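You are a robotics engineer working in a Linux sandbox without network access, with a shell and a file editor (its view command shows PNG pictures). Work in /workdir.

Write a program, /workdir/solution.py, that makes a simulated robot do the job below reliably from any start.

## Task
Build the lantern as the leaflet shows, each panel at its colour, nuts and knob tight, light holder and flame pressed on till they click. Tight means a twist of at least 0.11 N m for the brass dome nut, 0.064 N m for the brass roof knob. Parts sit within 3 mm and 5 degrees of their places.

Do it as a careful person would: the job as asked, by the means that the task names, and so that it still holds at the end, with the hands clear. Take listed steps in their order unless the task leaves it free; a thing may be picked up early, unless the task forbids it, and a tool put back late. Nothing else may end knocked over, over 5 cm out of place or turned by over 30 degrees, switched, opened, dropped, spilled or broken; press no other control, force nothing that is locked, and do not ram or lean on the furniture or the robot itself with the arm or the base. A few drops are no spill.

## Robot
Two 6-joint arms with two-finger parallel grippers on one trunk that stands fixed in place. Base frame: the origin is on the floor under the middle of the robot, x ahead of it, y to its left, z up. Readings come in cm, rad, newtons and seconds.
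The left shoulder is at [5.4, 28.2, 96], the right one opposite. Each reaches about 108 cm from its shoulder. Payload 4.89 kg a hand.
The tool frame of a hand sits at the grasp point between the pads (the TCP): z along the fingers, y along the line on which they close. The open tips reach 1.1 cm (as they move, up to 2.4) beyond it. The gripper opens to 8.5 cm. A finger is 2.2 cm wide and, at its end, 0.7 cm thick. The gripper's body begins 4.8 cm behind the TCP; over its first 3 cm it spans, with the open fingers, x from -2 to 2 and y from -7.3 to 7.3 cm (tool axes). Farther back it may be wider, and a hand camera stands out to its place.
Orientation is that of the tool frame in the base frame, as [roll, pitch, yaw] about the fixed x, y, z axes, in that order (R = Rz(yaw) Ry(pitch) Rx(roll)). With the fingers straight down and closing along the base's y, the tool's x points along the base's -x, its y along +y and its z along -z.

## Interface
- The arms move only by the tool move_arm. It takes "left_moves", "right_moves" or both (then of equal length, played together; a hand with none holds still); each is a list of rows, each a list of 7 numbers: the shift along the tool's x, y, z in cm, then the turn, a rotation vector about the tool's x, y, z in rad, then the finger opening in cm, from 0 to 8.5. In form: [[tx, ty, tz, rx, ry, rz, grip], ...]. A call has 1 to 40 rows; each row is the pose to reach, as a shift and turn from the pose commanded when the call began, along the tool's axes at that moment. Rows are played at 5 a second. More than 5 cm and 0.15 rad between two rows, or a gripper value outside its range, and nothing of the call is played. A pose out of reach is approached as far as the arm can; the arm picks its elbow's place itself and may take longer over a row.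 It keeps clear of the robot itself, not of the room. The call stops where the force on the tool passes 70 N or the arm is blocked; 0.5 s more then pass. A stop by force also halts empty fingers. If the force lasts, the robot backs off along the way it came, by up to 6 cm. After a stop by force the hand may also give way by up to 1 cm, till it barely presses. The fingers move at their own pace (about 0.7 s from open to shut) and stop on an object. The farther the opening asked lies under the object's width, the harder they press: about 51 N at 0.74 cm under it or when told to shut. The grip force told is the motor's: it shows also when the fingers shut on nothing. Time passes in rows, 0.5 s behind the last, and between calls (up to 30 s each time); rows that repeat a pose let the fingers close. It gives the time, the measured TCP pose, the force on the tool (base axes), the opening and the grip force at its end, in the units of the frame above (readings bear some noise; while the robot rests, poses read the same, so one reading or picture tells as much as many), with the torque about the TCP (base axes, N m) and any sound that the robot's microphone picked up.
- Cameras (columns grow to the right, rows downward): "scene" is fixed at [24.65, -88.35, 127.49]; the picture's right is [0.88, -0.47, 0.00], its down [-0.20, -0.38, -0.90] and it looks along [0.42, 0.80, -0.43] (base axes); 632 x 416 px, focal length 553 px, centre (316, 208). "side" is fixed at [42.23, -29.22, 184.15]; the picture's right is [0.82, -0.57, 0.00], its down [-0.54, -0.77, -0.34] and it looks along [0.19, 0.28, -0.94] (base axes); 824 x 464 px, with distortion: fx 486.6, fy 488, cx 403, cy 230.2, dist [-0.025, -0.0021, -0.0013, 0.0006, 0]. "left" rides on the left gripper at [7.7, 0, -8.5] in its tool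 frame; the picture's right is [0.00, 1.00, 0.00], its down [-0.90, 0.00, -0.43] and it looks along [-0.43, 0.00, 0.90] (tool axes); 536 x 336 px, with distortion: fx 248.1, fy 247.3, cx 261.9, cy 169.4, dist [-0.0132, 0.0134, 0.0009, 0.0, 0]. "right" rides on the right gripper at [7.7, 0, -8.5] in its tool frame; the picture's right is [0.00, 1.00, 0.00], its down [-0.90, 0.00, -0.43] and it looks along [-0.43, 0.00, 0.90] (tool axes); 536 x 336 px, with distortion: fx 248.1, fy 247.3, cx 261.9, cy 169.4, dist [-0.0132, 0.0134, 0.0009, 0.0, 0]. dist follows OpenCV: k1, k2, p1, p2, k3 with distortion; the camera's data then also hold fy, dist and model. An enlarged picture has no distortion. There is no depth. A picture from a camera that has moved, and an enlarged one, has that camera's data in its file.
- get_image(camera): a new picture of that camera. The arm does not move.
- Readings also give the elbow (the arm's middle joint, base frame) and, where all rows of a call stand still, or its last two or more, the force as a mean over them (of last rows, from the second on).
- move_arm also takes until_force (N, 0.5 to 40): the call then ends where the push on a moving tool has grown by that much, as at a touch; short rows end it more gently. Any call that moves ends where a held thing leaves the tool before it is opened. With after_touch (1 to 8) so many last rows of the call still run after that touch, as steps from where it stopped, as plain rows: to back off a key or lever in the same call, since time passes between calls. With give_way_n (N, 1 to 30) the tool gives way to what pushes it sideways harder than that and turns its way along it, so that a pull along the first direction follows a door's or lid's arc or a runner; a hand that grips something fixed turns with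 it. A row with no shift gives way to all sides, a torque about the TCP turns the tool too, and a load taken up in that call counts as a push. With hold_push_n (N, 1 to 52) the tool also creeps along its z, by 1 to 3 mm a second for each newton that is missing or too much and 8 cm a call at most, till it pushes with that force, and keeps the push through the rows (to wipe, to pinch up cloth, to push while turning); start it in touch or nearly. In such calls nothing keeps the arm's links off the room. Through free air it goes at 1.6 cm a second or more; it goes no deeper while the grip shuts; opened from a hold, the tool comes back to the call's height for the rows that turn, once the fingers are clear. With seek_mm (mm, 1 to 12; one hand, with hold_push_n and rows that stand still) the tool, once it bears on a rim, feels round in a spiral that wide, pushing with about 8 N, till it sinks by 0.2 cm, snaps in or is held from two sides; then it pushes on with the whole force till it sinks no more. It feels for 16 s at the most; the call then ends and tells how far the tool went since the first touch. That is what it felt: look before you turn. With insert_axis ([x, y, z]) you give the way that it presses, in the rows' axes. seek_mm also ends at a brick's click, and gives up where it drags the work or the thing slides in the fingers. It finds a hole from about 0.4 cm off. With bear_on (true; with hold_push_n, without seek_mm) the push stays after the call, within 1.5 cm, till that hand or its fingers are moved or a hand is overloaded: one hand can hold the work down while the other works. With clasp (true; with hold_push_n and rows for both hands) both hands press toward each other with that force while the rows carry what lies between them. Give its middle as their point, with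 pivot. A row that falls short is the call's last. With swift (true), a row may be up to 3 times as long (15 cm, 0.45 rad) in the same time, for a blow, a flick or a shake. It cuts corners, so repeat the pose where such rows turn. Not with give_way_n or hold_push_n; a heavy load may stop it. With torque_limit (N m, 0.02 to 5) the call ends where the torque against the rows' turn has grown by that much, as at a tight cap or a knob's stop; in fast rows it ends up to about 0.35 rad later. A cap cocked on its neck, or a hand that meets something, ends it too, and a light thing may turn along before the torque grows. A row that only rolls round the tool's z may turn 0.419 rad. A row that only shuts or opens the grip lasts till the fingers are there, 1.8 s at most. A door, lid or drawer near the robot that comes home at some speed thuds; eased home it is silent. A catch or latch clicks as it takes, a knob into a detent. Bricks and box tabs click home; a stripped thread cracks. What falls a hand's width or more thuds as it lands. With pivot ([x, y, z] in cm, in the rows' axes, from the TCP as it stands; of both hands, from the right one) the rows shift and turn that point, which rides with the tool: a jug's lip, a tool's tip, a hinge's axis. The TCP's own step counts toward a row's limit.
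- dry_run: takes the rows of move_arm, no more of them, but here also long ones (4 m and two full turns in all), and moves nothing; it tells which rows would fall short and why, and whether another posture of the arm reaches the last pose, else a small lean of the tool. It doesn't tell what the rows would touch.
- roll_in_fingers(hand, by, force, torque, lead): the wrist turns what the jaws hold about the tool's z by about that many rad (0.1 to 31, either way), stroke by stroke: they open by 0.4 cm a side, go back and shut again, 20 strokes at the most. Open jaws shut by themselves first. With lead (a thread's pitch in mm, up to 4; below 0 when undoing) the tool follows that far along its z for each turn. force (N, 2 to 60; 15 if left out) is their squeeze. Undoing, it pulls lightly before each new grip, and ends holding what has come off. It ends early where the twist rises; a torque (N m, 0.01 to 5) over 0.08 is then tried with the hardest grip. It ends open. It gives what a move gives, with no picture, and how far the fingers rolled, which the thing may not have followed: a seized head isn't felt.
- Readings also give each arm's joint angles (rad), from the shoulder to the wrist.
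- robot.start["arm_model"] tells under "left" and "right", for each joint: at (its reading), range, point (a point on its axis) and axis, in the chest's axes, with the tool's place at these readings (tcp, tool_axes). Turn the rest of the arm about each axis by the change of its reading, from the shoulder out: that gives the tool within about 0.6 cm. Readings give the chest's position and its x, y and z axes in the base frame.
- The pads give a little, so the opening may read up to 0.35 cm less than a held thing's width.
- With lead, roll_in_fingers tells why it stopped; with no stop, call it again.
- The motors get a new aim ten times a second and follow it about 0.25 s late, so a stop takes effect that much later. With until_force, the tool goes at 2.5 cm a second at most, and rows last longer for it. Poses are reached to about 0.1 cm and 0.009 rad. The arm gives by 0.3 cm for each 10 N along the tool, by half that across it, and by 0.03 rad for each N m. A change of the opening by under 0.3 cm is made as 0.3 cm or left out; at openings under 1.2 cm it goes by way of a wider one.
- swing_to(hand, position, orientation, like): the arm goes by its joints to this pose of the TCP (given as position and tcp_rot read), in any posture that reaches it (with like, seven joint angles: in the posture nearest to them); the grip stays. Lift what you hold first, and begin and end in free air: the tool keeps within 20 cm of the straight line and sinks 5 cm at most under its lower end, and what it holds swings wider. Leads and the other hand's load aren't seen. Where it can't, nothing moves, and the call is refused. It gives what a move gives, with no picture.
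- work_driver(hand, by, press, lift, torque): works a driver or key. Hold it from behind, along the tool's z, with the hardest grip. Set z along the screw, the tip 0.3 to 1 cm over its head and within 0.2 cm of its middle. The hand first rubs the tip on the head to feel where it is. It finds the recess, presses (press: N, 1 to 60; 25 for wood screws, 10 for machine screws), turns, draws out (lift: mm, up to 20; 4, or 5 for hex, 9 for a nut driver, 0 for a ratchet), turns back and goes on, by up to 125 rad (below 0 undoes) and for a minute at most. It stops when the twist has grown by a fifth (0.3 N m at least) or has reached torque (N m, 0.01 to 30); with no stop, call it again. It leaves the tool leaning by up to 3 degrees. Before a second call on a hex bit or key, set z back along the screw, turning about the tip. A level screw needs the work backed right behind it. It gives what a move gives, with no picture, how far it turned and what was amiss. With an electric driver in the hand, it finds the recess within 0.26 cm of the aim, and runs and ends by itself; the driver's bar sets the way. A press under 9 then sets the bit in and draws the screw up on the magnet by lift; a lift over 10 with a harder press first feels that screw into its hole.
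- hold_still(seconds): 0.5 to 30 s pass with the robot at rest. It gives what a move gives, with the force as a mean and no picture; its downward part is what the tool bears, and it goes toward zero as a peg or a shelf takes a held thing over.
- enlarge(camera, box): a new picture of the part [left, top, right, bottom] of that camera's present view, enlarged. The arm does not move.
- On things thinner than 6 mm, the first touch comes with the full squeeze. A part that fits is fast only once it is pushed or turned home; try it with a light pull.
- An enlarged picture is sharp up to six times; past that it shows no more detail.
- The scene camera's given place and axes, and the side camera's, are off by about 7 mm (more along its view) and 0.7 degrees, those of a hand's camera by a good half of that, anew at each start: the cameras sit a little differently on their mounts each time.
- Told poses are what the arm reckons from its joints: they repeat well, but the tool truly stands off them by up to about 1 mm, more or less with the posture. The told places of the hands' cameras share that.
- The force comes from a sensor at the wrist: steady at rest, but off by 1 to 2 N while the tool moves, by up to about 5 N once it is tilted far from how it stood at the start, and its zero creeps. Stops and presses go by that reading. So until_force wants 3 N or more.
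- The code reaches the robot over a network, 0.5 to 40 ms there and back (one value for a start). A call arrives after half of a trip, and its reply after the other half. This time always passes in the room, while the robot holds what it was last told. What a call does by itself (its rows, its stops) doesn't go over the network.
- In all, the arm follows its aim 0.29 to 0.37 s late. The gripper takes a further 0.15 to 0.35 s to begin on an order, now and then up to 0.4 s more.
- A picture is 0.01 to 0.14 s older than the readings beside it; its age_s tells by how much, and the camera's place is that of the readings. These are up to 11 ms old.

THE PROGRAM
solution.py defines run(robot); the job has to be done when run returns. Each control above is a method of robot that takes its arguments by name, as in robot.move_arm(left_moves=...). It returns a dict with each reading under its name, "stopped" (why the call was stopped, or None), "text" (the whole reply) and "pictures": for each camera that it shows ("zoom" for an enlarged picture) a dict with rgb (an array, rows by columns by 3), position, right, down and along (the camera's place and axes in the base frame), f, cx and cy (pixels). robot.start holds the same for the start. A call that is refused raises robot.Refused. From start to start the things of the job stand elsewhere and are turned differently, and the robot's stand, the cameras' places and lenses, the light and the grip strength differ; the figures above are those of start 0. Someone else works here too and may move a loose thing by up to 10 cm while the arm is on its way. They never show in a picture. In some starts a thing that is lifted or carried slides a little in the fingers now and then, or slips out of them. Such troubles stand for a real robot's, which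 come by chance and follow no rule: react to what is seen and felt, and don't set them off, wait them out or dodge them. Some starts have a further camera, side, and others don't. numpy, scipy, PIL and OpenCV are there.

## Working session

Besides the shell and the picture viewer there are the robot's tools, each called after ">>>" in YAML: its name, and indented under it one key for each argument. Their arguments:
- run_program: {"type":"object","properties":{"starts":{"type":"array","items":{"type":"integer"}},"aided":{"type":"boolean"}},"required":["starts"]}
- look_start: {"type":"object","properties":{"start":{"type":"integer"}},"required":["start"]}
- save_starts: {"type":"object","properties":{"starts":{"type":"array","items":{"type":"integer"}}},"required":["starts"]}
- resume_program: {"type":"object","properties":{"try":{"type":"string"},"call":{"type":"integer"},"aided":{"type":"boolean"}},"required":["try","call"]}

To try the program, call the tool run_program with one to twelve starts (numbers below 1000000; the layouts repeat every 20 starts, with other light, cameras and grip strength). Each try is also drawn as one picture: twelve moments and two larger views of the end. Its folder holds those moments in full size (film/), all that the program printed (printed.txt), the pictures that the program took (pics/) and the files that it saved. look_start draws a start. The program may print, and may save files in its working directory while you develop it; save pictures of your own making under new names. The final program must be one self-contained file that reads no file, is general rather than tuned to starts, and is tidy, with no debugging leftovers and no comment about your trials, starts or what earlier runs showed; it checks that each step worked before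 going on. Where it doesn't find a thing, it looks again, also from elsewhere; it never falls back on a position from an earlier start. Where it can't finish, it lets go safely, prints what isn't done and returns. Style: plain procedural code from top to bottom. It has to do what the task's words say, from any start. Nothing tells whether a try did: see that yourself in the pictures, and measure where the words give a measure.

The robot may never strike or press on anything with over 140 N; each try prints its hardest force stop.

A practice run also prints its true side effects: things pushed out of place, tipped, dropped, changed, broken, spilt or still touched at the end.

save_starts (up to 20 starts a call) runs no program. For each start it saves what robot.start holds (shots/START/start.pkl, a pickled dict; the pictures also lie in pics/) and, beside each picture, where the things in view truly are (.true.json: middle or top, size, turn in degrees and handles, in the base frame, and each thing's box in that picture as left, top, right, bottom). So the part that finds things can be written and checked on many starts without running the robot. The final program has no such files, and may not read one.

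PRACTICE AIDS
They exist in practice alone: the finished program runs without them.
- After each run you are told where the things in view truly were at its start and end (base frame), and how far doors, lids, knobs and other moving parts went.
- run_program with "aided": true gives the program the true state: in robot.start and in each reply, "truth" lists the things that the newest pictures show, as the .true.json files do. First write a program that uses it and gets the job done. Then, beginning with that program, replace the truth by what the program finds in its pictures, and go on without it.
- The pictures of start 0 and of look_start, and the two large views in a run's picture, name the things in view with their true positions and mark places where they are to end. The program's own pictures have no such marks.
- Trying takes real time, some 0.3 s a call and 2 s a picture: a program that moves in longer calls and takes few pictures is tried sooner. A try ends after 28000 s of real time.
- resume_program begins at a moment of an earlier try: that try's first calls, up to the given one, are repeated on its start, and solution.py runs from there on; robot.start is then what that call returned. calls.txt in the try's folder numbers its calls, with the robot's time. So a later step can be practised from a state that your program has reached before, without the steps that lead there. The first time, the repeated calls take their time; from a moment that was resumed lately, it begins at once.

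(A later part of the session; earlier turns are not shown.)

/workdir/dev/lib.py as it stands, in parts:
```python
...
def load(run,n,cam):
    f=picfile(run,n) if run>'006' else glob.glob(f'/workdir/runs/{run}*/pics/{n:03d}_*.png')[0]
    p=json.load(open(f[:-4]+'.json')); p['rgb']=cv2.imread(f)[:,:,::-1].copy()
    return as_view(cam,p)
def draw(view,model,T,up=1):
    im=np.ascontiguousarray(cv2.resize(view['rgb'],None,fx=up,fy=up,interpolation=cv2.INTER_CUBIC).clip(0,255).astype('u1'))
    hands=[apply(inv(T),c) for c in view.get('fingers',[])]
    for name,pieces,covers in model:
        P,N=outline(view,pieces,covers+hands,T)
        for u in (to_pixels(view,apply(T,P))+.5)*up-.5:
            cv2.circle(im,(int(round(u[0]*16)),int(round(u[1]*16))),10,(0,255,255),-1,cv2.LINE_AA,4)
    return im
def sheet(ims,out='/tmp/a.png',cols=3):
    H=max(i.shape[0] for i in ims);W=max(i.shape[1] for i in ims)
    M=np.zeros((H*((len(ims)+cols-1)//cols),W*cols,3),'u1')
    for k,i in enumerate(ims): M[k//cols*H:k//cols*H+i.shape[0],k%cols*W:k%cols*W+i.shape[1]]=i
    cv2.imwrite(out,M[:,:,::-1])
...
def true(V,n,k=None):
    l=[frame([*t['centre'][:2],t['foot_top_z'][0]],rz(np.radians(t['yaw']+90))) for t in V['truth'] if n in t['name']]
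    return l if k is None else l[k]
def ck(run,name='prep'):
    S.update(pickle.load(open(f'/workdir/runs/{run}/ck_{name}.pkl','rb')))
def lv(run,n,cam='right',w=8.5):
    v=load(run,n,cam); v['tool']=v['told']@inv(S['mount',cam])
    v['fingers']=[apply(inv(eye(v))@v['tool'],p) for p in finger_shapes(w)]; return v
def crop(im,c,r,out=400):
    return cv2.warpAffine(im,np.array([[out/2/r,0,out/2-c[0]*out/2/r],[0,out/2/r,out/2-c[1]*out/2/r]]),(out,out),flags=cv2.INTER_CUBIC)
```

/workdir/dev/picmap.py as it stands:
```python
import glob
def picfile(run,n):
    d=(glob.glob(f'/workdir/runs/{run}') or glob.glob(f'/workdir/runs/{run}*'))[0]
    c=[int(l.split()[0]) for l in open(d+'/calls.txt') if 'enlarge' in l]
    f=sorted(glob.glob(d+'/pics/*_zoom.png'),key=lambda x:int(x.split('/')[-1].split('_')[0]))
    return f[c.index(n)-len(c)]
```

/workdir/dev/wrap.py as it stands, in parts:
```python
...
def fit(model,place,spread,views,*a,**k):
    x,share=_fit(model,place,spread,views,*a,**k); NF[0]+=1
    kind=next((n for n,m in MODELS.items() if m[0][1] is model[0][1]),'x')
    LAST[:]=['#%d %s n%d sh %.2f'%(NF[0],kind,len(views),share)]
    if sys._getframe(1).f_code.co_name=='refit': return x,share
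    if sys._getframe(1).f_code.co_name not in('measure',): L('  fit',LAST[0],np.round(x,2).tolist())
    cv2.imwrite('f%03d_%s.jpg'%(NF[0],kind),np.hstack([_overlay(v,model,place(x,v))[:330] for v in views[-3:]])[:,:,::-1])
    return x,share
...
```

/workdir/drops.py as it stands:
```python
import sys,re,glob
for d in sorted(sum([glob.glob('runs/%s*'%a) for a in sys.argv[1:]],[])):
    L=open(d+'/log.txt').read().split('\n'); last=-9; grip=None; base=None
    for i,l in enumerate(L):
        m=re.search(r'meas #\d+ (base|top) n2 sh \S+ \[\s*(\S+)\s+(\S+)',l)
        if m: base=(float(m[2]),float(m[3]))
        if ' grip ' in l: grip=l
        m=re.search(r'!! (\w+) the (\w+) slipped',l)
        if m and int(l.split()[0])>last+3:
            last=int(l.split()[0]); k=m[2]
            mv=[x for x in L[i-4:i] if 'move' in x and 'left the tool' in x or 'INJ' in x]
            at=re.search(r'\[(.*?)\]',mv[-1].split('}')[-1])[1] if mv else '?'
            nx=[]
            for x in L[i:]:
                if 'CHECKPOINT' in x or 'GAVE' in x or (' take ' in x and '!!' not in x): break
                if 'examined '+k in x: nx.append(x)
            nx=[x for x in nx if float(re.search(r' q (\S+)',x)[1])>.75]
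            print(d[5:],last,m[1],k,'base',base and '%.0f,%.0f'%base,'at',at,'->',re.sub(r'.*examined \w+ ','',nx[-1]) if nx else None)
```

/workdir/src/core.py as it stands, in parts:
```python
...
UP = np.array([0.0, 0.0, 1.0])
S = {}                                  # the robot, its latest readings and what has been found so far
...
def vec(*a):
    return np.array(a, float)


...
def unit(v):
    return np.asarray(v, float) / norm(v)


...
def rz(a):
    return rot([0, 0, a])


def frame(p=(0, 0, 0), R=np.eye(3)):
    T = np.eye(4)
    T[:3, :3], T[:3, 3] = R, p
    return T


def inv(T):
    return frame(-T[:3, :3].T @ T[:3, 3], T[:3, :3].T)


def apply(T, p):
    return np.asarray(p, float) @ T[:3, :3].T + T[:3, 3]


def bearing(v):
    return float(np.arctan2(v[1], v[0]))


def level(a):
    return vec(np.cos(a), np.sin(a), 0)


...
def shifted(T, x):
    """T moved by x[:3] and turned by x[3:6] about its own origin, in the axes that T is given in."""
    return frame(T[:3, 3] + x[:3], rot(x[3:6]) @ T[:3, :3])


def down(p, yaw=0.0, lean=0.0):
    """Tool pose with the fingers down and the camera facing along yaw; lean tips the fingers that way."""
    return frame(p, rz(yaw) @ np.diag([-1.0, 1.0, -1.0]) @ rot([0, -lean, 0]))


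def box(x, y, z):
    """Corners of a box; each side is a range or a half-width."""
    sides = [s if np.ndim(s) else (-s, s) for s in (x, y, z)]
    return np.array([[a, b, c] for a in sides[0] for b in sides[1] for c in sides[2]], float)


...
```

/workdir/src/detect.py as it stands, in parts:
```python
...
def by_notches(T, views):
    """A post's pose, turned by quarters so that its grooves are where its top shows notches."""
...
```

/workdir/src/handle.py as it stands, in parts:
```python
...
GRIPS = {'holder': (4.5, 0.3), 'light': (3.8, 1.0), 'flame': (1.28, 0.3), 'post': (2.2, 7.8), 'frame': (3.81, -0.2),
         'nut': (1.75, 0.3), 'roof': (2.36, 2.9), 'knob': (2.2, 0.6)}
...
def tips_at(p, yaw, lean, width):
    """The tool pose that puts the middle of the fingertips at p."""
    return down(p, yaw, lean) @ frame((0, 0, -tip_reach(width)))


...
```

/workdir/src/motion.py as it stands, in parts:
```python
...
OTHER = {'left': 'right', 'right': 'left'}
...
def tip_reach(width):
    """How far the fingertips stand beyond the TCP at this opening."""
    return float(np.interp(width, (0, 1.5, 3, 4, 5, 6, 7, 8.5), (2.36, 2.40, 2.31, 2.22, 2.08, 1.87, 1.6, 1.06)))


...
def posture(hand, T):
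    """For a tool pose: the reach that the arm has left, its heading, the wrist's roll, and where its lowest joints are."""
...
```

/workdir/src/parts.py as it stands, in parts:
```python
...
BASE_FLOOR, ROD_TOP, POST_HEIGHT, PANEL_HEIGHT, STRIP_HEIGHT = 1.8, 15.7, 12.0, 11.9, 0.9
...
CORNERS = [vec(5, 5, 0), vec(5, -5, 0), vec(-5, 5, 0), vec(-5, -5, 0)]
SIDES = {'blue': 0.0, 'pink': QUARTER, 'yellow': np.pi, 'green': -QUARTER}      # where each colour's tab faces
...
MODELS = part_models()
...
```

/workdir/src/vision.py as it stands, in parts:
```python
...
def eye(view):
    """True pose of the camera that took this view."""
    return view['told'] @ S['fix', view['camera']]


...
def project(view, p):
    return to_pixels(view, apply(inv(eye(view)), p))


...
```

View /tmp/a.png

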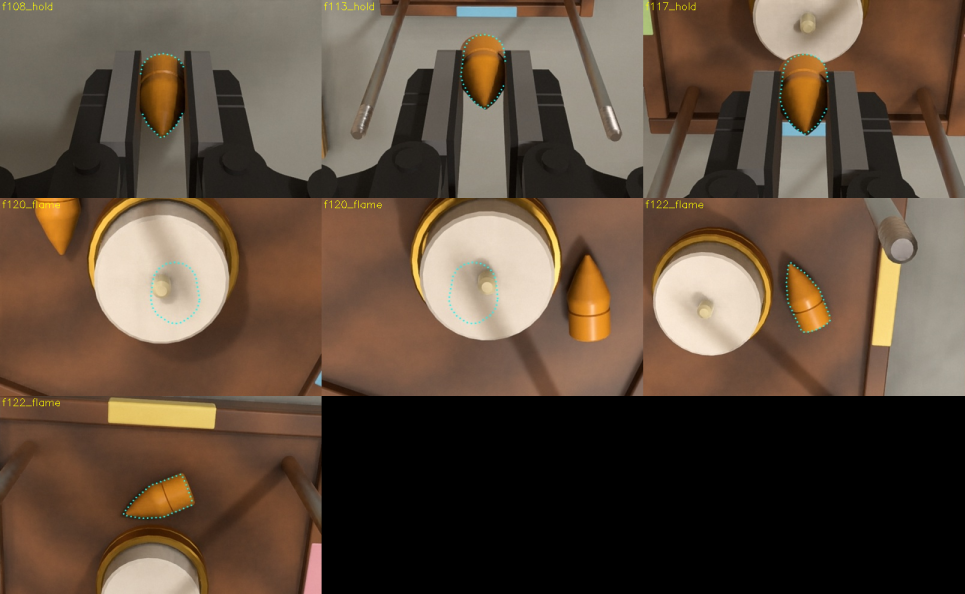

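```bash
cd /workdir && python3 lg.py 019_start26 524 850 "hold #|!! put|TOUCH|post n2.*z7[5-9]|enter|seat|is_there|rod" | cut -c1-130 | head -44; python3 lg.py 019_start31 530 545 | cut -c1-150| tail -8; grep -E "^ (53[6-9]|54[0-1]) " runs/019_start31/res.txt | cut -c1-150; python3 lg.py 019_start31 545 700 "grip|!! take|CHECK"| cut -c1-130
```

```text
 524 880.2 hold #304 r post fits 15 sh 0.24 d [-0. 0. 0.] rot [0. 0. 0.]
 524 880.2 !! put_post the post does not sit in the fingers as it should
 527 884.0 is_there post
 527 884.0 -> is_there 0.0
 532 893.2 meas #305 rod n2 sh 0.00 [74.56 -17.71 89.71] yaw 0.6 tilt 0.0 
 533 893.2 hold #311 r post fits 6 sh 0.42 d [-0. -0.03 0.] rot [0. 0. -0.01]
 537 898.0 hold #318 r post fits 6 sh 0.44 d [-0. -0.02 -0.] rot [0. 0. -0.]
 540 900.4 hold #324 r post fits 6 sh 0.45 d [0. -0.01 0.] rot [-0. -0. -0.]
 542 904.1 enter
 545 908.8 move r {u3.0} [74.56 -17.57 102.73] F [0.3 1.4 -0.6] w 2.21 | s8 TOUCH
 552 918.2 move r {u3.0} [74.59 -17.69 102.63] F [-0.3 0.8 -2.1] w 2.21 | s9 TOUCH
 558 926.2 move r {u3.0} [74.68 -17.61 102.72] F [0.4 0.5 0.4] w 2.21 | s8 TOUCH
 561 930.9 move r {u3.0} [74.52 -17.59 102.73] F [0.1 0.8 0.3] w 2.21 | s8 TOUCH
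 568 940.9 seat
 571 951.5 move r {u5.0} [74.72 -17.75 88.82] F [-0.6 0.4 0.8] w 2.21 | s15 TOUCH
 572 953.2 is_there post
 578 963.7 meas #325 post n2 sh 0.47 [74.72 -17.71 75.83] yaw 90.1 tilt 0.0 TRUE [74.6, -17.7] z75.8 y0.0 t0
 578 963.7 -> is_there 0.0
 578 963.7 !! put_post the post does not sit at its place
 587 976.2 is_there post
 592 983.9 meas #327 post n2 sh 0.48 [74.71 -17.73 75.86] yaw 90.5 tilt 0.1 TRUE [74.6, -17.7] z75.8 y0.0 t0
 592 983.9 -> is_there 0.0
 597 991.3 meas #328 rod n2 sh 0.57 [74.66 -17.75 89.71] yaw 1.3 tilt 0.0 
 603 1030.9 meas #329 post n2 sh 0.27 [75.11 -23.18 91.03] yaw -105.2 tilt 101.5 TRUE [74.6, -17.7] z75.8 y0.0 t0 ag 0.36
 607 1037.8 meas #330 post n2 sh 0.24 [84.2 -6.85 74.19] yaw 6.1 tilt 2.0 TRUE [84.4, -7.6] z75.8 y-180.0 t0 ag 0.46
 607 1037.8 meas #331 post n2 sh 0.23 [84.21 -6.84 74.16] yaw 5.9 tilt 3.1 TRUE [84.4, -7.6] z75.8 y-180.0 t0 ag 0.42
 607 1037.8 meas #332 post n2 sh 0.21 [84.84 -15.48 74.88] yaw 116.3 tilt 85.2 TRUE [84.4, -7.6] z75.8 y-180.0 t0 ag 0.27
 607 1037.8 meas #333 post n2 sh 0.21 [85.51 -8.41 74.56] yaw 163.8 tilt 8.1 TRUE [84.4, -7.6] z75.8 y-180.0 t0 ag 0.50
 607 1037.8 meas #334 post n2 sh 0.02 [86.69 -5.76 74.3] yaw -105.1 tilt 0.2 TRUE [84.4, -7.6] z75.8 y-180.0 t0
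 611 1046.6 meas #335 post n2 sh 0.33 [84.52 -7.9 78.03] yaw 1.6 tilt 1.1 TRUE [84.4, -7.6] z75.8 y-180.0 t0 ag 0.40
 611 1046.6 meas #336 post n2 sh 0.29 [84.56 -8.18 77.99] yaw 0.0 tilt 2.6 TRUE [84.4, -7.6] z75.8 y-180.0 t0 ag 0.41
 611 1046.6 meas #337 post n2 sh 0.12 [81.2 -17.55 79.35] yaw -110.3 tilt 91.8 TRUE [84.4, -7.6] z75.8 y-180.0 t0 ag 0.35
 611 1046.6 meas #338 post n2 sh 0.22 [84.6 -6.97 78.19] yaw -82.3 tilt 6.4 TRUE [84.4, -7.6] z75.8 y-180.0 t0 ag 0.43
 611 1046.6 meas #339 post n2 sh 0.33 [84.53 -8.11 77.85] yaw -89.8 tilt 2.3 TRUE [84.4, -7.6] z75.8 y-180.0 t0
 615 1055.5 meas #340 post n2 sh 0.25 [84.87 -18.25 74.28] yaw 7.1 tilt 2.6 TRUE [84.5, -17.5] z75.8 y90.0 t0 ag 0.59
 615 1055.5 meas #341 post n2 sh 0.27 [84.91 -18.51 74.29] yaw 6.0 tilt 4.3 TRUE [84.5, -17.5] z75.8 y90.0 t0 ag 0.59
 615 1055.5 meas #342 post n2 sh 0.39 [84.75 -19.66 75.39] yaw 69.9 tilt 89.4 TRUE [84.5, -17.5] z75.8 y90.0 t0 ag 0.37
 615 1055.5 meas #343 post n2 sh 0.31 [85.62 -18.48 74.19] yaw 179.2 tilt 13.4 TRUE [84.5, -17.5] z75.8 y90.0 t0 ag 0.43
 615 1055.5 meas #344 post n2 sh 0.30 [84.91 -18.53 74.45] yaw -82.4 tilt 4.5 TRUE [84.5, -17.5] z75.8 y90.0 t0
 619 1064.4 meas #345 post n2 sh 0.37 [74.67 -6.91 74.99] yaw 1.4 tilt 2.8 TRUE [74.4, -7.7] z75.8 y-90.0 t0 ag 0.55
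 619 1064.4 meas #346 post n2 sh 0.45 [74.62 -6.9 75.23] yaw 0.8 tilt 3.2 TRUE [74.4, -7.7] z75.8 y-90.0 t0 ag 0.56
 619 1064.4 meas #347 post n2 sh 0.32 [84.4 -7.86 76.7] yaw 13.3 tilt 102.1 TRUE [74.4, -7.7] z75.8 y-90.0 t0 ag 0.28
 619 1064.4 meas #348 post n2 sh 0.28 [73.59 -6.91 74.53] yaw -86.7 tilt 7.8 TRUE [74.4, -7.7] z75.8 y-90.0 t0 ag 0.52
 619 1064.4 meas #349 post n2 sh 0.39 [74.61 -6.9 75.32] yaw 90.9 tilt 3.4 TRUE [74.4, -7.7] z75.8 y-90.0 t0
 537 906.3 grip right [57.94 31.66 85.93] z [0. 0. -1.] x [0.06 -1. 0.] w 0.3 1.7
 538 915.9 move r {} [58.08 30.22 93.17] F [0.1 0.3 -0.1] w 1.72 | right hand out of reach, approached as far as the arm can: row 30 (row 30: the arm 
 539 916.7 move r {} [58.15 30.25 93.28] F [-0.1 0.1 0.] w 1.72 | right hand out of reach, approached as far as the arm can: row 1 (row 1: the arm wou
 540 917.6 move r {} [58.15 30.24 93.29] F [0.2 0.1 0.] w 1.72 | right hand out of reach, approached as far as the arm can: row 1 (row 1: the arm woul
 541 918.4 move r {} [58.15 30.24 93.28] F [0.2 0.1 0.2] w 1.72 | right hand out of reach, approached as far as the arm can: row 1 (row 1: the arm wou
 541 918.4 !! take the right hand did not get where it was sent
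 541 918.4 !! put_panel the right hand did not get where it was sent
 541 918.4 back_off
 536 r n13 move [0. 0. 0.] err mm [ 0.58 -0.17  0.1 ] rot mrad [-4.  0. -6.] F [ 0.1 -0.2 -0.1] w 8.51 0N 
 538 r n31 move [  4.57 116.41   0.  ] err mm [  1.36 -14.43  -1.9 ] rot mrad [ -1.  -1. -18.] F [ 0.1  0.3 -0.1] w 1.72 0N 
 539 r n2  move [-0.14  1.44  0.19] err mm [  2.06 -14.13  -0.8 ] rot mrad [  3.  -2. -19.] F [-0.1  0.1  0. ] w 1.72 0N 
 540 r n2  move [-0.21  1.41 -3.63] err mm [  2.06 -14.23  36.41] rot mrad [ 44. -31. -19.] F [0.2 0.1 0. ] w 1.72 0N 
 541 r n3  move [-0.21  1.42 -3.64] err mm [  2.06 -14.23  36.31] rot mrad [ 44. -31. -19.] F [0.2 0.1 0.2] w 1.72 0N 
 565 964.0 grip right [57.53 31.54 86.06] z [0. 0. -1.] x [0. 1. 0.] w 0.3 1.7
 568 974.3 !! take the right hand did not get where it was sent
 592 1019.4 grip right [57.54 31.52 86.01] z [0. 0. -1.] x [-0. -1. 0.] w 0.3 1.7
 595 1029.7 !! take the right hand did not get where it was sent
 621 1077.2 grip right [57.52 31.56 86.08] z [0. 0. -1.] x [0. 1. 0.] w 0.3 1.7
 626 1089.6 !! take the right hand did not get where it was sent
 667 1194.8 grip left [57.55 37.37 81.45] z [-0. -0.87 -0.5] x [0. 0.5 -0.87] w 0.3 1.7
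```

```bash
cd /workdir && grep -h "out of reach" runs/01[89]*/log.txt | sed 's/.*move \(.\) {[^}]*} \(\[[^]]*\]\).*as far as the arm can:/\1 \2/' | cut -c1-230 | awk '{k=$1 int(substr($2,2)/3) int($3/3)} !s[k]++' | head -14; python3 - <<'E'
import pickle,glob
s=pickle.load(open(sorted(glob.glob('/workdir/shots/*/start.pkl'))[0],'rb'))
print(s['arm_model']['right']['range'],s['arm_model']['left']['range'])
E
```

```text
r [ 77.19 -43.44  79.36] row 1 (row 1: joint 3 at its end (1 is at the shoulder); short by 0.8 cm and 0.0 rad) stops so far: 1, the hardest at 70 N
r [ 65.69 -72.78  78.2 ] row 1 (row 1: joint 3 at its end (1 is at the shoulder); short by 0.7 cm and 0.0 rad)
l [ 71.27   1.58 110.24] row 1 (row 1: joint 4 at its end (1 is at the shoulder); short by 1.1 cm and 0.0 rad)
r [ 79.37 -35.36  98.45] row 1 (row 1: joint 6 at its end (1 is at the shoulder); short by 0.6 cm and 0.052 rad)
r [ 66.52 -70.95  78.04] row 1 (row 1: joint 3 at its end (1 is at the shoulder); short by 0.7 cm and 0.0 rad)
r [58.08 30.22 93.17] row 30 (row 30: the arm would meet the other arm; short by 1.5 cm and 0.017 rad)
r [57.61 29.64 93.38] row 21 (row 21: the arm would meet the other arm; short by 1.9 cm and 0.035 rad)
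[[-2.96706, 2.96706], [-1.65806, 1.95477], [0.0, 0.0], [0.03491, 2.86234], [-1.15192, 4.76475], [-2.96706, 2.96706], [-3.05433, 3.05433]] [[-2.96706, 2.96706], [-1.65806, 1.95477], [0.0, 0.0], [0.03491, 2.86234], [-1.15192, 4.76475], [-2.96706, 2.96706], [-3.05433, 3.05433]]
```

```bash
cd /workdir && cat > dev/t_reach.py <<'E'
import os; os.environ['PARTS']='core motion vision parts detect handle steps'
exec(open('/workdir/dev/lib.py').read())
ck('019_start20')
for d in sorted(glob.glob('/workdir/shots/*'),key=lambda x:int(x.split('/')[-1]))[:20]:
    st=pickle.load(open(d+'/start.pkl','rb'))
    for h in OTHER: S['shoulder',h]=vec(*st['chest position'])+st['arm_model'][h]['point'][0]
    tr={}
    for f in glob.glob(d+'/**/*.true.json',recursive=True):
        j=json.load(open(f)); 
        for t in (j if isinstance(j,list) else j.get('things',[])): tr[t['name'],round(t['centre'][0]),round(t['centre'][1])]=t
    b=[t for t in tr.values() if 'base' in t['name']][0]; B=frame([*b['centre'][:2],74],rz(np.radians(b['yaw']+90)))
    P={c:[t for t in tr.values() if c in t['name']][0] for c in SIDES}
    def slack(B,z): return [posture('left',down(apply(B,5*level(a))+z*UP))[0] for a in (SIDES[c] for c in('green','pink','yellow','blue'))]
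    z=1.8+12+.4+7.9-2.36+1.0
    way=next((w for w in np.arange(0,25,.5) if min(slack(frame(w*unit((S['shoulder','left']-B[:3,3])*(1,1,0)))@B,z))>.6),99)
    tops=[down(apply(B,c)+(ROD_TOP+13.5)*UP) for c in CORNERS]
    wr=next((w for w in np.arange(0,9,.5) if all(posture('right',frame((-w,0,0))@T)[0]>.7 for T in tops)),9)
    print(d.split('/')[-1],np.round(B[:2,3]),'left slack',np.round(slack(B,z),1),'move',way,'now',wr,'| pick',np.round([posture('left',down(vec(*P[c]['centre'][:2],74.6+5.5+2)))[0] for c in('green','pink','yellow','blue')],1))
E
python3 dev/t_reach.py
```

```text
0 [ 74. -12.] left slack [-0.7  4.9  6.1 -1.8] move 2.5 now 0.0 | pick [34.5 27.9 21.3 14.8]
1 [ 86. -17.] left slack [-12.2  -7.9  -5.6 -14.3] move 15.5 now 5.5 | pick [20.9 14.3  7.7  1.1]
2 [ 76. -16.] left slack [-5.   1.5  1.9 -5.4] move 6.5 now 0.0 | pick [31.7 24.9 18.2 11.5]
3 [ 71. -22.] left slack [-6.   2.4  0.6 -4.3] move 7.0 now 0.0 | pick [33.2 26.7 20.1 13.5]
4 [ 72. -16.] left slack [-1.8  4.2  5.  -2.6] move 3.5 now 0.0 | pick [35.2 28.7 22.2 15.6]
5 [ 75. -21.] left slack [-7.6 -0.6 -0.8 -7.5] move 8.5 now 0.0 | pick [31.2 24.9 18.6 12.1]
6 [ 81. -12.] left slack [-6.1 -0.4  0.7 -7.2] move 8.5 now 2.0 | pick [29.2 22.5 15.8  9. ]
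7 [ 80. -16.] left slack [-7.4 -0.9 -0.5 -7.8] move 9.0 now 0.0 | pick [25.6 18.9 12.2  5.5]
8 [83. -5.] left slack [-3.1  2.   3.6 -4.6] move 5.5 now 7.0 | pick [31.2 24.5 17.7 10.9]
9 [76. -3.] left slack [2.6 9.3 9.4 2.4] move 0.0 now 1.0 | pick [32.9 26.1 19.3 12.5]
10 [70. -3.] left slack [ 8.  13.4 14.7  6.8] move 0.0 now 0.0 | pick [39.2 32.4 25.6 18.7]
11 [72. -9.] left slack [2.9 8.9 9.7 2.2] move 0.0 now 0.0 | pick [39.9 33.2 26.5 19.7]
12 [ 77. -16.] left slack [-5.2  0.4  1.6 -6.3] move 7.5 now 0.0 | pick [30.9 24.1 17.3 10.5]
13 [72. -8.] left slack [ 4.3  9.1 11.   2.6] move 0.0 now 0.0 | pick [37.8 31.  24.1 17.4]
14 [ 81. -22.] left slack [-11.4  -6.1  -4.6 -12.8] move 14.0 now 0.0 | pick [25.3 18.5 11.8  5. ]
15 [75. -6.] left slack [1.9 7.9 8.7 1.2] move 0.0 now 0.0 | pick [34.7 27.9 21.1 14.3]
16 [ 82. -11.] left slack [-6.  -0.7  0.8 -7.3] move 8.5 now 3.5 | pick [28.7 21.9 15.1  8.3]
17 [ 80. -22.] left slack [-10.9  -4.9  -4.  -11.7] move 13.0 now 0.0 | pick [24.7 18.3 11.9  5.5]
18 [ 76. -20.] left slack [-7.4 -0.7 -0.5 -7.6] move 8.5 now 0.0 | pick [32.3 25.9 19.5 12.9]
19 [ 86. -13.] left slack [-10.4  -5.3  -3.6 -12. ] move 13.0 now 7.0 | pick [24.6 17.9 11.2  4.5]
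```

```bash
cd /workdir
cat > dev/t_cal.py <<'E'
import os; os.environ['PARTS']='core motion vision parts detect handle steps'
exec(open('/workdir/dev/lib.py').read())
import re
ims=[]
for d in sorted(glob.glob('/workdir/runs/019_start*')):
    run=os.path.basename(d); ck(run); L=open(d+'/log.txt').read().split('\n'); out=[]
    for kind in('holder','light','flame'):
        l=[x for x in L if ' hold #' in x and kind in x and 'sh 0.0' not in x]; 
        if kind=='flame': l=l[-3:]
        n=int(l[0].split()[0]); w,h=GRIPS[kind]; v=lv(run,n,w=w); H=inv(tips_at(h*UP,0,0,w))
        x,sh=fit(MODELS[kind],lambda x,view:inv(eye(view))@view['tool']@shifted(frame(H[:3,3]),x)@frame(R=H[:3,:3]),(.005,.3,.3,.005,.005,.005),[v],(.3,.2,.15,.08,.05))
        out.append('%s y%.2f z%.2f sh%.2f'%(kind,x[1],x[2],sh))
    print(run,*out)
    if run[-2:] in('26','20','31'):
        P=[('wood',[p*(1,s,1) for s in(1,-1) for p in [box(1.1,(w/2,w/2+.7),(tip_reach(w)-3.75,tip_reach(w)))]],[])]
        v['fingers']=[]; ims.append(draw(v,P,inv(eye(v))@v['tool']))
sheet(ims)
E
python3 dev/t_cal.py
```

```text
019_start20 holder y0.01 z-0.09 sh0.75 light y0.02 z-0.03 sh0.78 flame y0.03 z0.04 sh0.90
019_start21 holder y-0.06 z-0.02 sh0.67 light y-0.05 z0.09 sh0.97 flame y-0.03 z-0.06 sh0.78
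019_start22 holder y0.08 z-0.07 sh0.52 light y-0.00 z-0.04 sh0.75 flame y0.00 z-0.06 sh0.54
019_start23 holder y0.04 z-0.03 sh0.55 light y-0.02 z-0.07 sh0.82 flame y-0.04 z0.06 sh0.80
019_start24 holder y0.02 z-0.12 sh0.72 light y0.01 z0.05 sh0.76 flame y0.05 z0.01 sh0.55
019_start25 holder y-0.04 z-0.09 sh0.69 light y-0.07 z-0.05 sh0.94 flame y-0.08 z-0.03 sh0.47
019_start26 holder y-0.12 z-0.00 sh0.65 light y-0.12 z-0.08 sh0.65 flame y-0.12 z-0.12 sh0.79
019_start27 holder y0.05 z-0.08 sh0.58 light y-0.00 z-0.08 sh0.91 flame y-0.01 z-0.05 sh0.71
019_start28 holder y-0.02 z-0.04 sh0.49 light y0.01 z0.12 sh0.91 flame y0.02 z-0.04 sh0.89
019_start29 holder y-0.01 z0.30 sh0.48 light y0.04 z0.10 sh0.88 flame y0.05 z-0.11 sh0.82
019_start30 holder y-0.01 z-0.00 sh0.70 light y-0.01 z-0.00 sh0.63 flame y-0.00 z0.06 sh0.87
019_start31 holder y0.02 z0.02 sh0.69 light y0.02 z0.14 sh0.94 flame y0.01 z0.12 sh0.79
```

View /tmp/a.png

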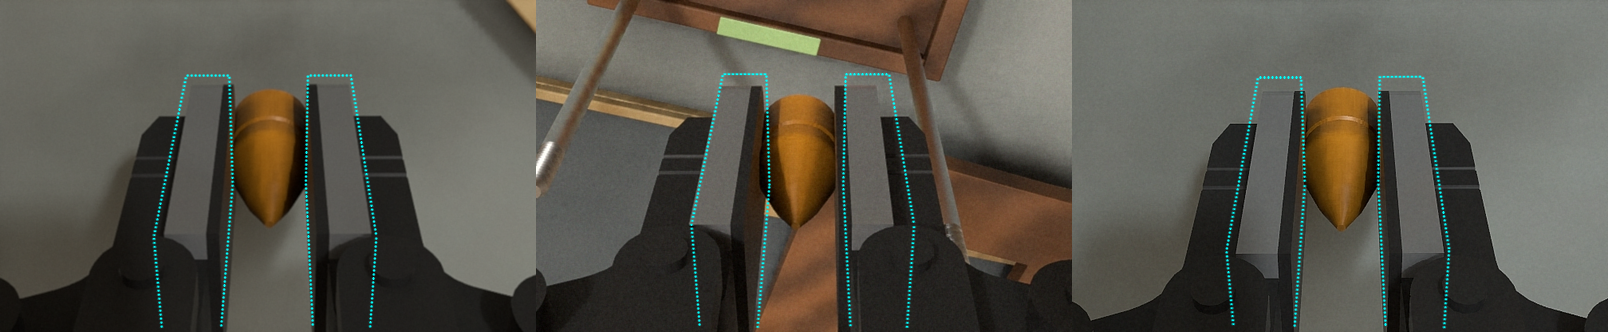

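```bash
cd /workdir && cat > dev/t_n.py <<'E'
import os; os.environ['PARTS']='core motion vision parts detect handle steps'
exec(open('/workdir/dev/lib.py').read())
run='019_start26'; ck(run); c=[int(l.split()[0]) for l in open('/workdir/runs/%s/calls.txt'%run) if 'enlarge' in l]
ims=[]
for n,p,yaw in((578,(74.72,-17.71,75.83),90.1),(499,(74.55,-7.81,75.83),1.2)):
    V=[lv(run,k,w=8.5) for k in c[c.index(n)-1:c.index(n)+1]]; T=frame(p,rz(np.radians(yaw)))
    print(np.degrees(bearing(by_notches(T,V)[:3,0])))
    for v in V:
        u=project(v,apply(T,12*UP)); ims.append(crop(draw(v,MODELS['post'],T),u,110,300))
sheet(ims,cols=4)
E
python3 dev/t_n.py; python3 lg.py 019_start26 572 580 | cut -c1-150;  python3 lg.py 019_start26 0 580 "base n2" | tail -2| cut -c1-150
```

```text
0.09999999999997976
1.2
 578 963.7 meas #325 post n2 sh 0.47 [74.72 -17.71 75.83] yaw 90.1 tilt 0.0 TRUE [74.6, -17.7] z75.8 y0.0 t0
 578 963.7 -> is_there 0.0
 578 963.7 !! put_post the post does not sit at its place
 578 963.7 back_off
 40 85.9 meas #3 base n2 sh 0.81 [81.04 -12.65 74.02] yaw 0.5 tilt 0.0 TRUE [81.0, -12.6] z74.0 y-90.0 t0
 105 195.6 meas #37 base n2 sh 0.82 [79.51 -12.66 74.01] yaw 0.6 tilt 0.0 TRUE [79.4, -12.6] z74.0 y-90.0 t0
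```

View /tmp/a.png

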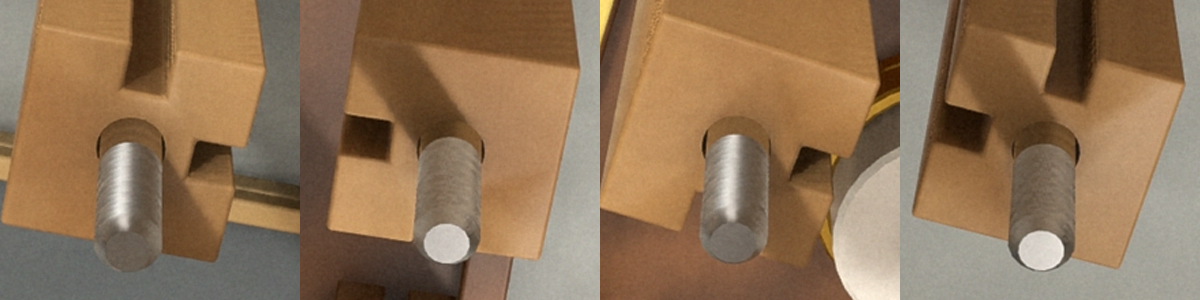

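```bash
cd /workdir && wc -l src/* && cat build.sh && cat src/core.py src/motion.py
```

```text
   98 src/core.py
  154 src/detect.py
  647 src/handle.py
  134 src/motion.py
  102 src/parts.py
  392 src/steps.py
  195 src/vision.py
 1722 total
#!/bin/bash
# build.sh [dev main file]
cd /workdir; SRC="src/core.py src/motion.py src/vision.py src/parts.py src/detect.py src/handle.py src/steps.py"
if [ -n "$1" ]; then cat $SRC dev/wrap.py $1 > solution.py; else cat $SRC > solution.py; fi
python3 -m py_compile solution.py && (python3 -m pyflakes solution.py 2>/dev/null | head; wc -l solution.py)
"""Builds the printed lantern. Lengths are in cm, angles in rad, poses are 4 x 4 matrices in the base frame."""
import cv2
import numpy as np
from scipy.spatial.transform import Rotation

QUARTER = np.pi / 2
UP = np.array([0.0, 0.0, 1.0])
S = {}                                  # the robot, its latest readings and what has been found so far


class Trouble(Exception):
    """A step went wrong; it may be tried again."""


# ---------------------------------------------------------------- geometry

def vec(*a):
    return np.array(a, float)


def norm(v):
    return float(np.linalg.norm(v))


def unit(v):
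    return np.asarray(v, float) / norm(v)


def wrap(a, period=2 * np.pi):
    return (a + period / 2) % period - period / 2


def rot(v):
    return cv2.Rodrigues(np.array(v, float))[0]


def rotvec(R):
    return Rotation.from_matrix(R).as_rotvec()


def rz(a):
    return rot([0, 0, a])


def frame(p=(0, 0, 0), R=np.eye(3)):
    T = np.eye(4)
    T[:3, :3], T[:3, 3] = R, p
    return T


def inv(T):
    return frame(-T[:3, :3].T @ T[:3, 3], T[:3, :3].T)


def apply(T, p):
    return np.asarray(p, float) @ T[:3, :3].T + T[:3, 3]


def bearing(v):
    return float(np.arctan2(v[1], v[0]))


def level(a):
    return vec(np.cos(a), np.sin(a), 0)


def flatten(T):
    return frame(T[:3, 3], rz(bearing(T[:3, 0])))


def raised(T, dz):
    return frame(T[:3, 3] + dz * UP, T[:3, :3])


def at_height(T, z):
    return raised(T, z - T[2, 3])


def shifted(T, x):
    """T moved by x[:3] and turned by x[3:6] about its own origin, in the axes that T is given in."""
    return frame(T[:3, 3] + x[:3], rot(x[3:6]) @ T[:3, :3])


def down(p, yaw=0.0, lean=0.0):
    """Tool pose with the fingers down and the camera facing along yaw; lean tips the fingers that way."""
    return frame(p, rz(yaw) @ np.diag([-1.0, 1.0, -1.0]) @ rot([0, -lean, 0]))


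def box(x, y, z):
    """Corners of a box; each side is a range or a half-width."""
    sides = [s if np.ndim(s) else (-s, s) for s in (x, y, z)]
    return np.array([[a, b, c] for a in sides[0] for b in sides[1] for c in sides[2]], float)


def lathe(profile, at=(0, 0), sides=32):
    """Vertices of a round body from its (radius, height) pairs."""
    a = np.arange(sides) * 2 * np.pi / sides
    return np.concatenate([np.c_[at[0] + r * np.cos(a), at[1] + r * np.sin(a), np.full(sides, z)] for r, z in profile])


# ---------------------------------------------------------------- the arms

OTHER = {'left': 'right', 'right': 'left'}
ARM_SPAN, WRIST_SIDE, WRIST_OFFSET, HAND_LENGTH, ROLL_LIMIT = 81.7, 13.4, 10.0, 24.2, 2.97


def note(reply):
    S['now'] = reply
    S['clicked'] = S['clicked'] or 'snap' in reply['text']
    return reply


def tcp(hand):
    now = S['now']
    return frame(now[hand + '_position'], Rotation.from_euler('xyz', now[hand + '_tcp_rot']).as_matrix())


def opening(hand):
    return S['now'][hand + '_gripper_width']


def force(hand):
    return vec(*S['now'][hand + '_force'])


def tip_reach(width):
    """How far the fingertips stand beyond the TCP at this opening."""
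    return float(np.interp(width, (0, 1.5, 3, 4, 5, 6, 7, 8.5), (2.36, 2.40, 2.31, 2.22, 2.08, 1.87, 1.6, 1.06)))


def finger_shapes(width):
    """Convex pieces, in tool axes, that cover both fingers."""
    tip, y = tip_reach(width), width / 2
    pad = box(1.15, (y, y + 0.9), (tip - 3.9, tip + 0.05))
    link = np.r_[box(1.8, (y, y + 3.0), (tip - 4.5, tip - 3.6)), box(1.9, (0.5, 7.0), (-8, -7))]
    return [piece * (1, side, 1) for piece in (pad, link) for side in (1, -1)]


def posture(hand, T):
    """For a tool pose: the reach that the arm has left, its heading, the wrist's roll, and where its lowest joints are."""
    side = 1 if hand == 'right' else -1
    wrist = T[:3, 3] - HAND_LENGTH * T[:3, 2] - S['shoulder', hand]
    heading = bearing(wrist) - side * np.arcsin(min(1.0, WRIST_SIDE / norm(wrist[:2])))
    across = level(heading + QUARTER)
    axis = np.cross(T[:3, 2], across)
    joint = wrist - WRIST_OFFSET * unit(axis)
    slack = ARM_SPAN - np.hypot(joint @ level(heading), joint[2]) if norm(axis) > 0.35 else -10.0
    roll = np.arctan2(-axis @ T[:3, 1], -axis @ T[:3, 0])
    return slack, heading, roll, S['shoulder', hand] + [joint, joint - side * WRIST_SIDE * across]


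def reachable(hand, *poses, spare=0.3):
    return all(slack > spare and abs(roll) < ROLL_LIMIT for slack, _, roll, _ in (posture(hand, T) for T in poses))


def swing_and_yaw(T):
    axis = np.cross(-UP, T[:3, 2])
    swing = axis * np.arctan2(norm(axis), -T[2, 2]) / max(norm(axis), 1e-9)
    return swing, bearing(-rot(-swing) @ T[:3, 0])


def between(hand, A, B, step, turn):
    """Poses along the straight way from A to B; the wrist rolls the way round that its joint allows."""
    (swing_a, yaw_a), (swing_b, yaw_b) = swing_and_yaw(A), swing_and_yaw(B)
    allowed = sum(posture(hand, B)[1:3]) - sum(posture(hand, A)[1:3])
    spin = allowed + wrap(yaw_b - yaw_a - allowed)
    n = int(np.ceil(max(1.0, norm(B[:3, 3] - A[:3, 3]) / step, (abs(spin) + norm(swing_b - swing_a)) / turn)))
    return [frame(A[:3, 3] + t * (B[:3, 3] - A[:3, 3]),
                  rot(swing_a + t * (swing_b - swing_a)) @ down((0, 0, 0), yaw_a + t * spin)[:3, :3])
            for t in np.arange(1, n + 1) / n]


def play(hand, poses, **options):
    """One move_arm call through these poses. Keeps track of the pose that is commanded afterwards."""
    start = S['aim', hand]
    steps = [inv(start) @ T for T in poses]
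    rows = [[float(x) for x in (*D[:3, 3], *rotvec(D[:3, :3]), S['grip', hand])] for D in steps]
    reply = note(S['robot'].move_arm(**{hand + '_moves': rows}, **options))
    now, aim = tcp(hand), poses[-1]
    way = aim[:3, 3] - start[:3, 3]
    if reply['stopped'] and norm(way) > 1e-3:
        aim = frame(start[:3, 3] + unit(way) * ((now[:3, 3] - start[:3, 3]) @ unit(way)), aim[:3, :3])
    if norm(now[:3, 3] - aim[:3, 3]) > (0.15 if norm(force(hand)) < 2.5 and not options else 0.6):
        aim = frame(now[:3, 3], aim[:3, :3])
    S['aim', hand] = now if norm(rotvec(now[:3, :3].T @ aim[:3, :3])) > 0.04 else aim
    if 'left the tool' in (reply['stopped'] or ''):
        S['aim', hand] = now
        loser = OTHER[hand] if OTHER[hand] + ' hand' in reply['stopped'] else hand
        if S['held', loser]:
            raise Trouble('the %s slipped out of the fingers' % part_with(loser))
        return play(hand, poses[int(np.argmin([norm((T - now)[:3, 3]) for T in poses])):], **options)     # it was only touched
    return reply


def part_with(hand):
    """Notes that the load has left the hand, and where. Returns its name."""
    kind, H = S['held', hand]
    S['held', hand], S['last'] = None, tcp(hand) @ H
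    return kind


def go(hand, *targets, grip=None, step=4.0):
    """Moves through free air, by straight lines, from target to target."""
    if grip is not None:
        S['grip', hand] = grip
    poses = [S['aim', hand]]
    for T in targets:
        poses += between(hand, poses[-1], T, min(step, 2.5) if S['held', hand] else step, 0.14) + [T]
    poses = poses[1:]
    while poses:
        turned = [norm(rotvec(S['aim', hand][:3, :3].T @ T[:3, :3])) > 2.9 for T in poses[:40]]
        n = turned.index(True) if any(turned) else len(turned)
        reply = play(hand, poses[:n])
        if reply['stopped']:
            raise Trouble('the %s hand was stopped on its way: %s' % (hand, reply['stopped']))
        poses = poses[n:]
    if norm(tcp(hand)[:3, 3] - targets[-1][:3, 3]) > 0.5:
        play(hand, between(hand, S['aim', hand], targets[-1], 2.0, 0.14)[:39] + [targets[-1]])
    if norm(tcp(hand)[:3, 3] - targets[-1][:3, 3]) > 1.5:
        raise Trouble('the %s hand did not get where it was sent' % hand)


def begin(robot):
    S.clear()
    S.update(robot=robot, built=[], done=[], things={}, last=None, failed=[], attempt=0, clicked=False)
    start = note(robot.start)
    for hand in OTHER:
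        S['aim', hand], S['grip', hand], S['held', hand] = tcp(hand), 8.5, None
        S['shoulder', hand] = vec(*start['chest position']) + start['arm_model'][hand]['point'][0]
        S['lens', hand] = as_view(hand, start['pictures'][hand])
        S['mount', hand] = inv(tcp(hand)) @ S['lens', hand]['told']
        S['fix', hand] = np.eye(4)
```

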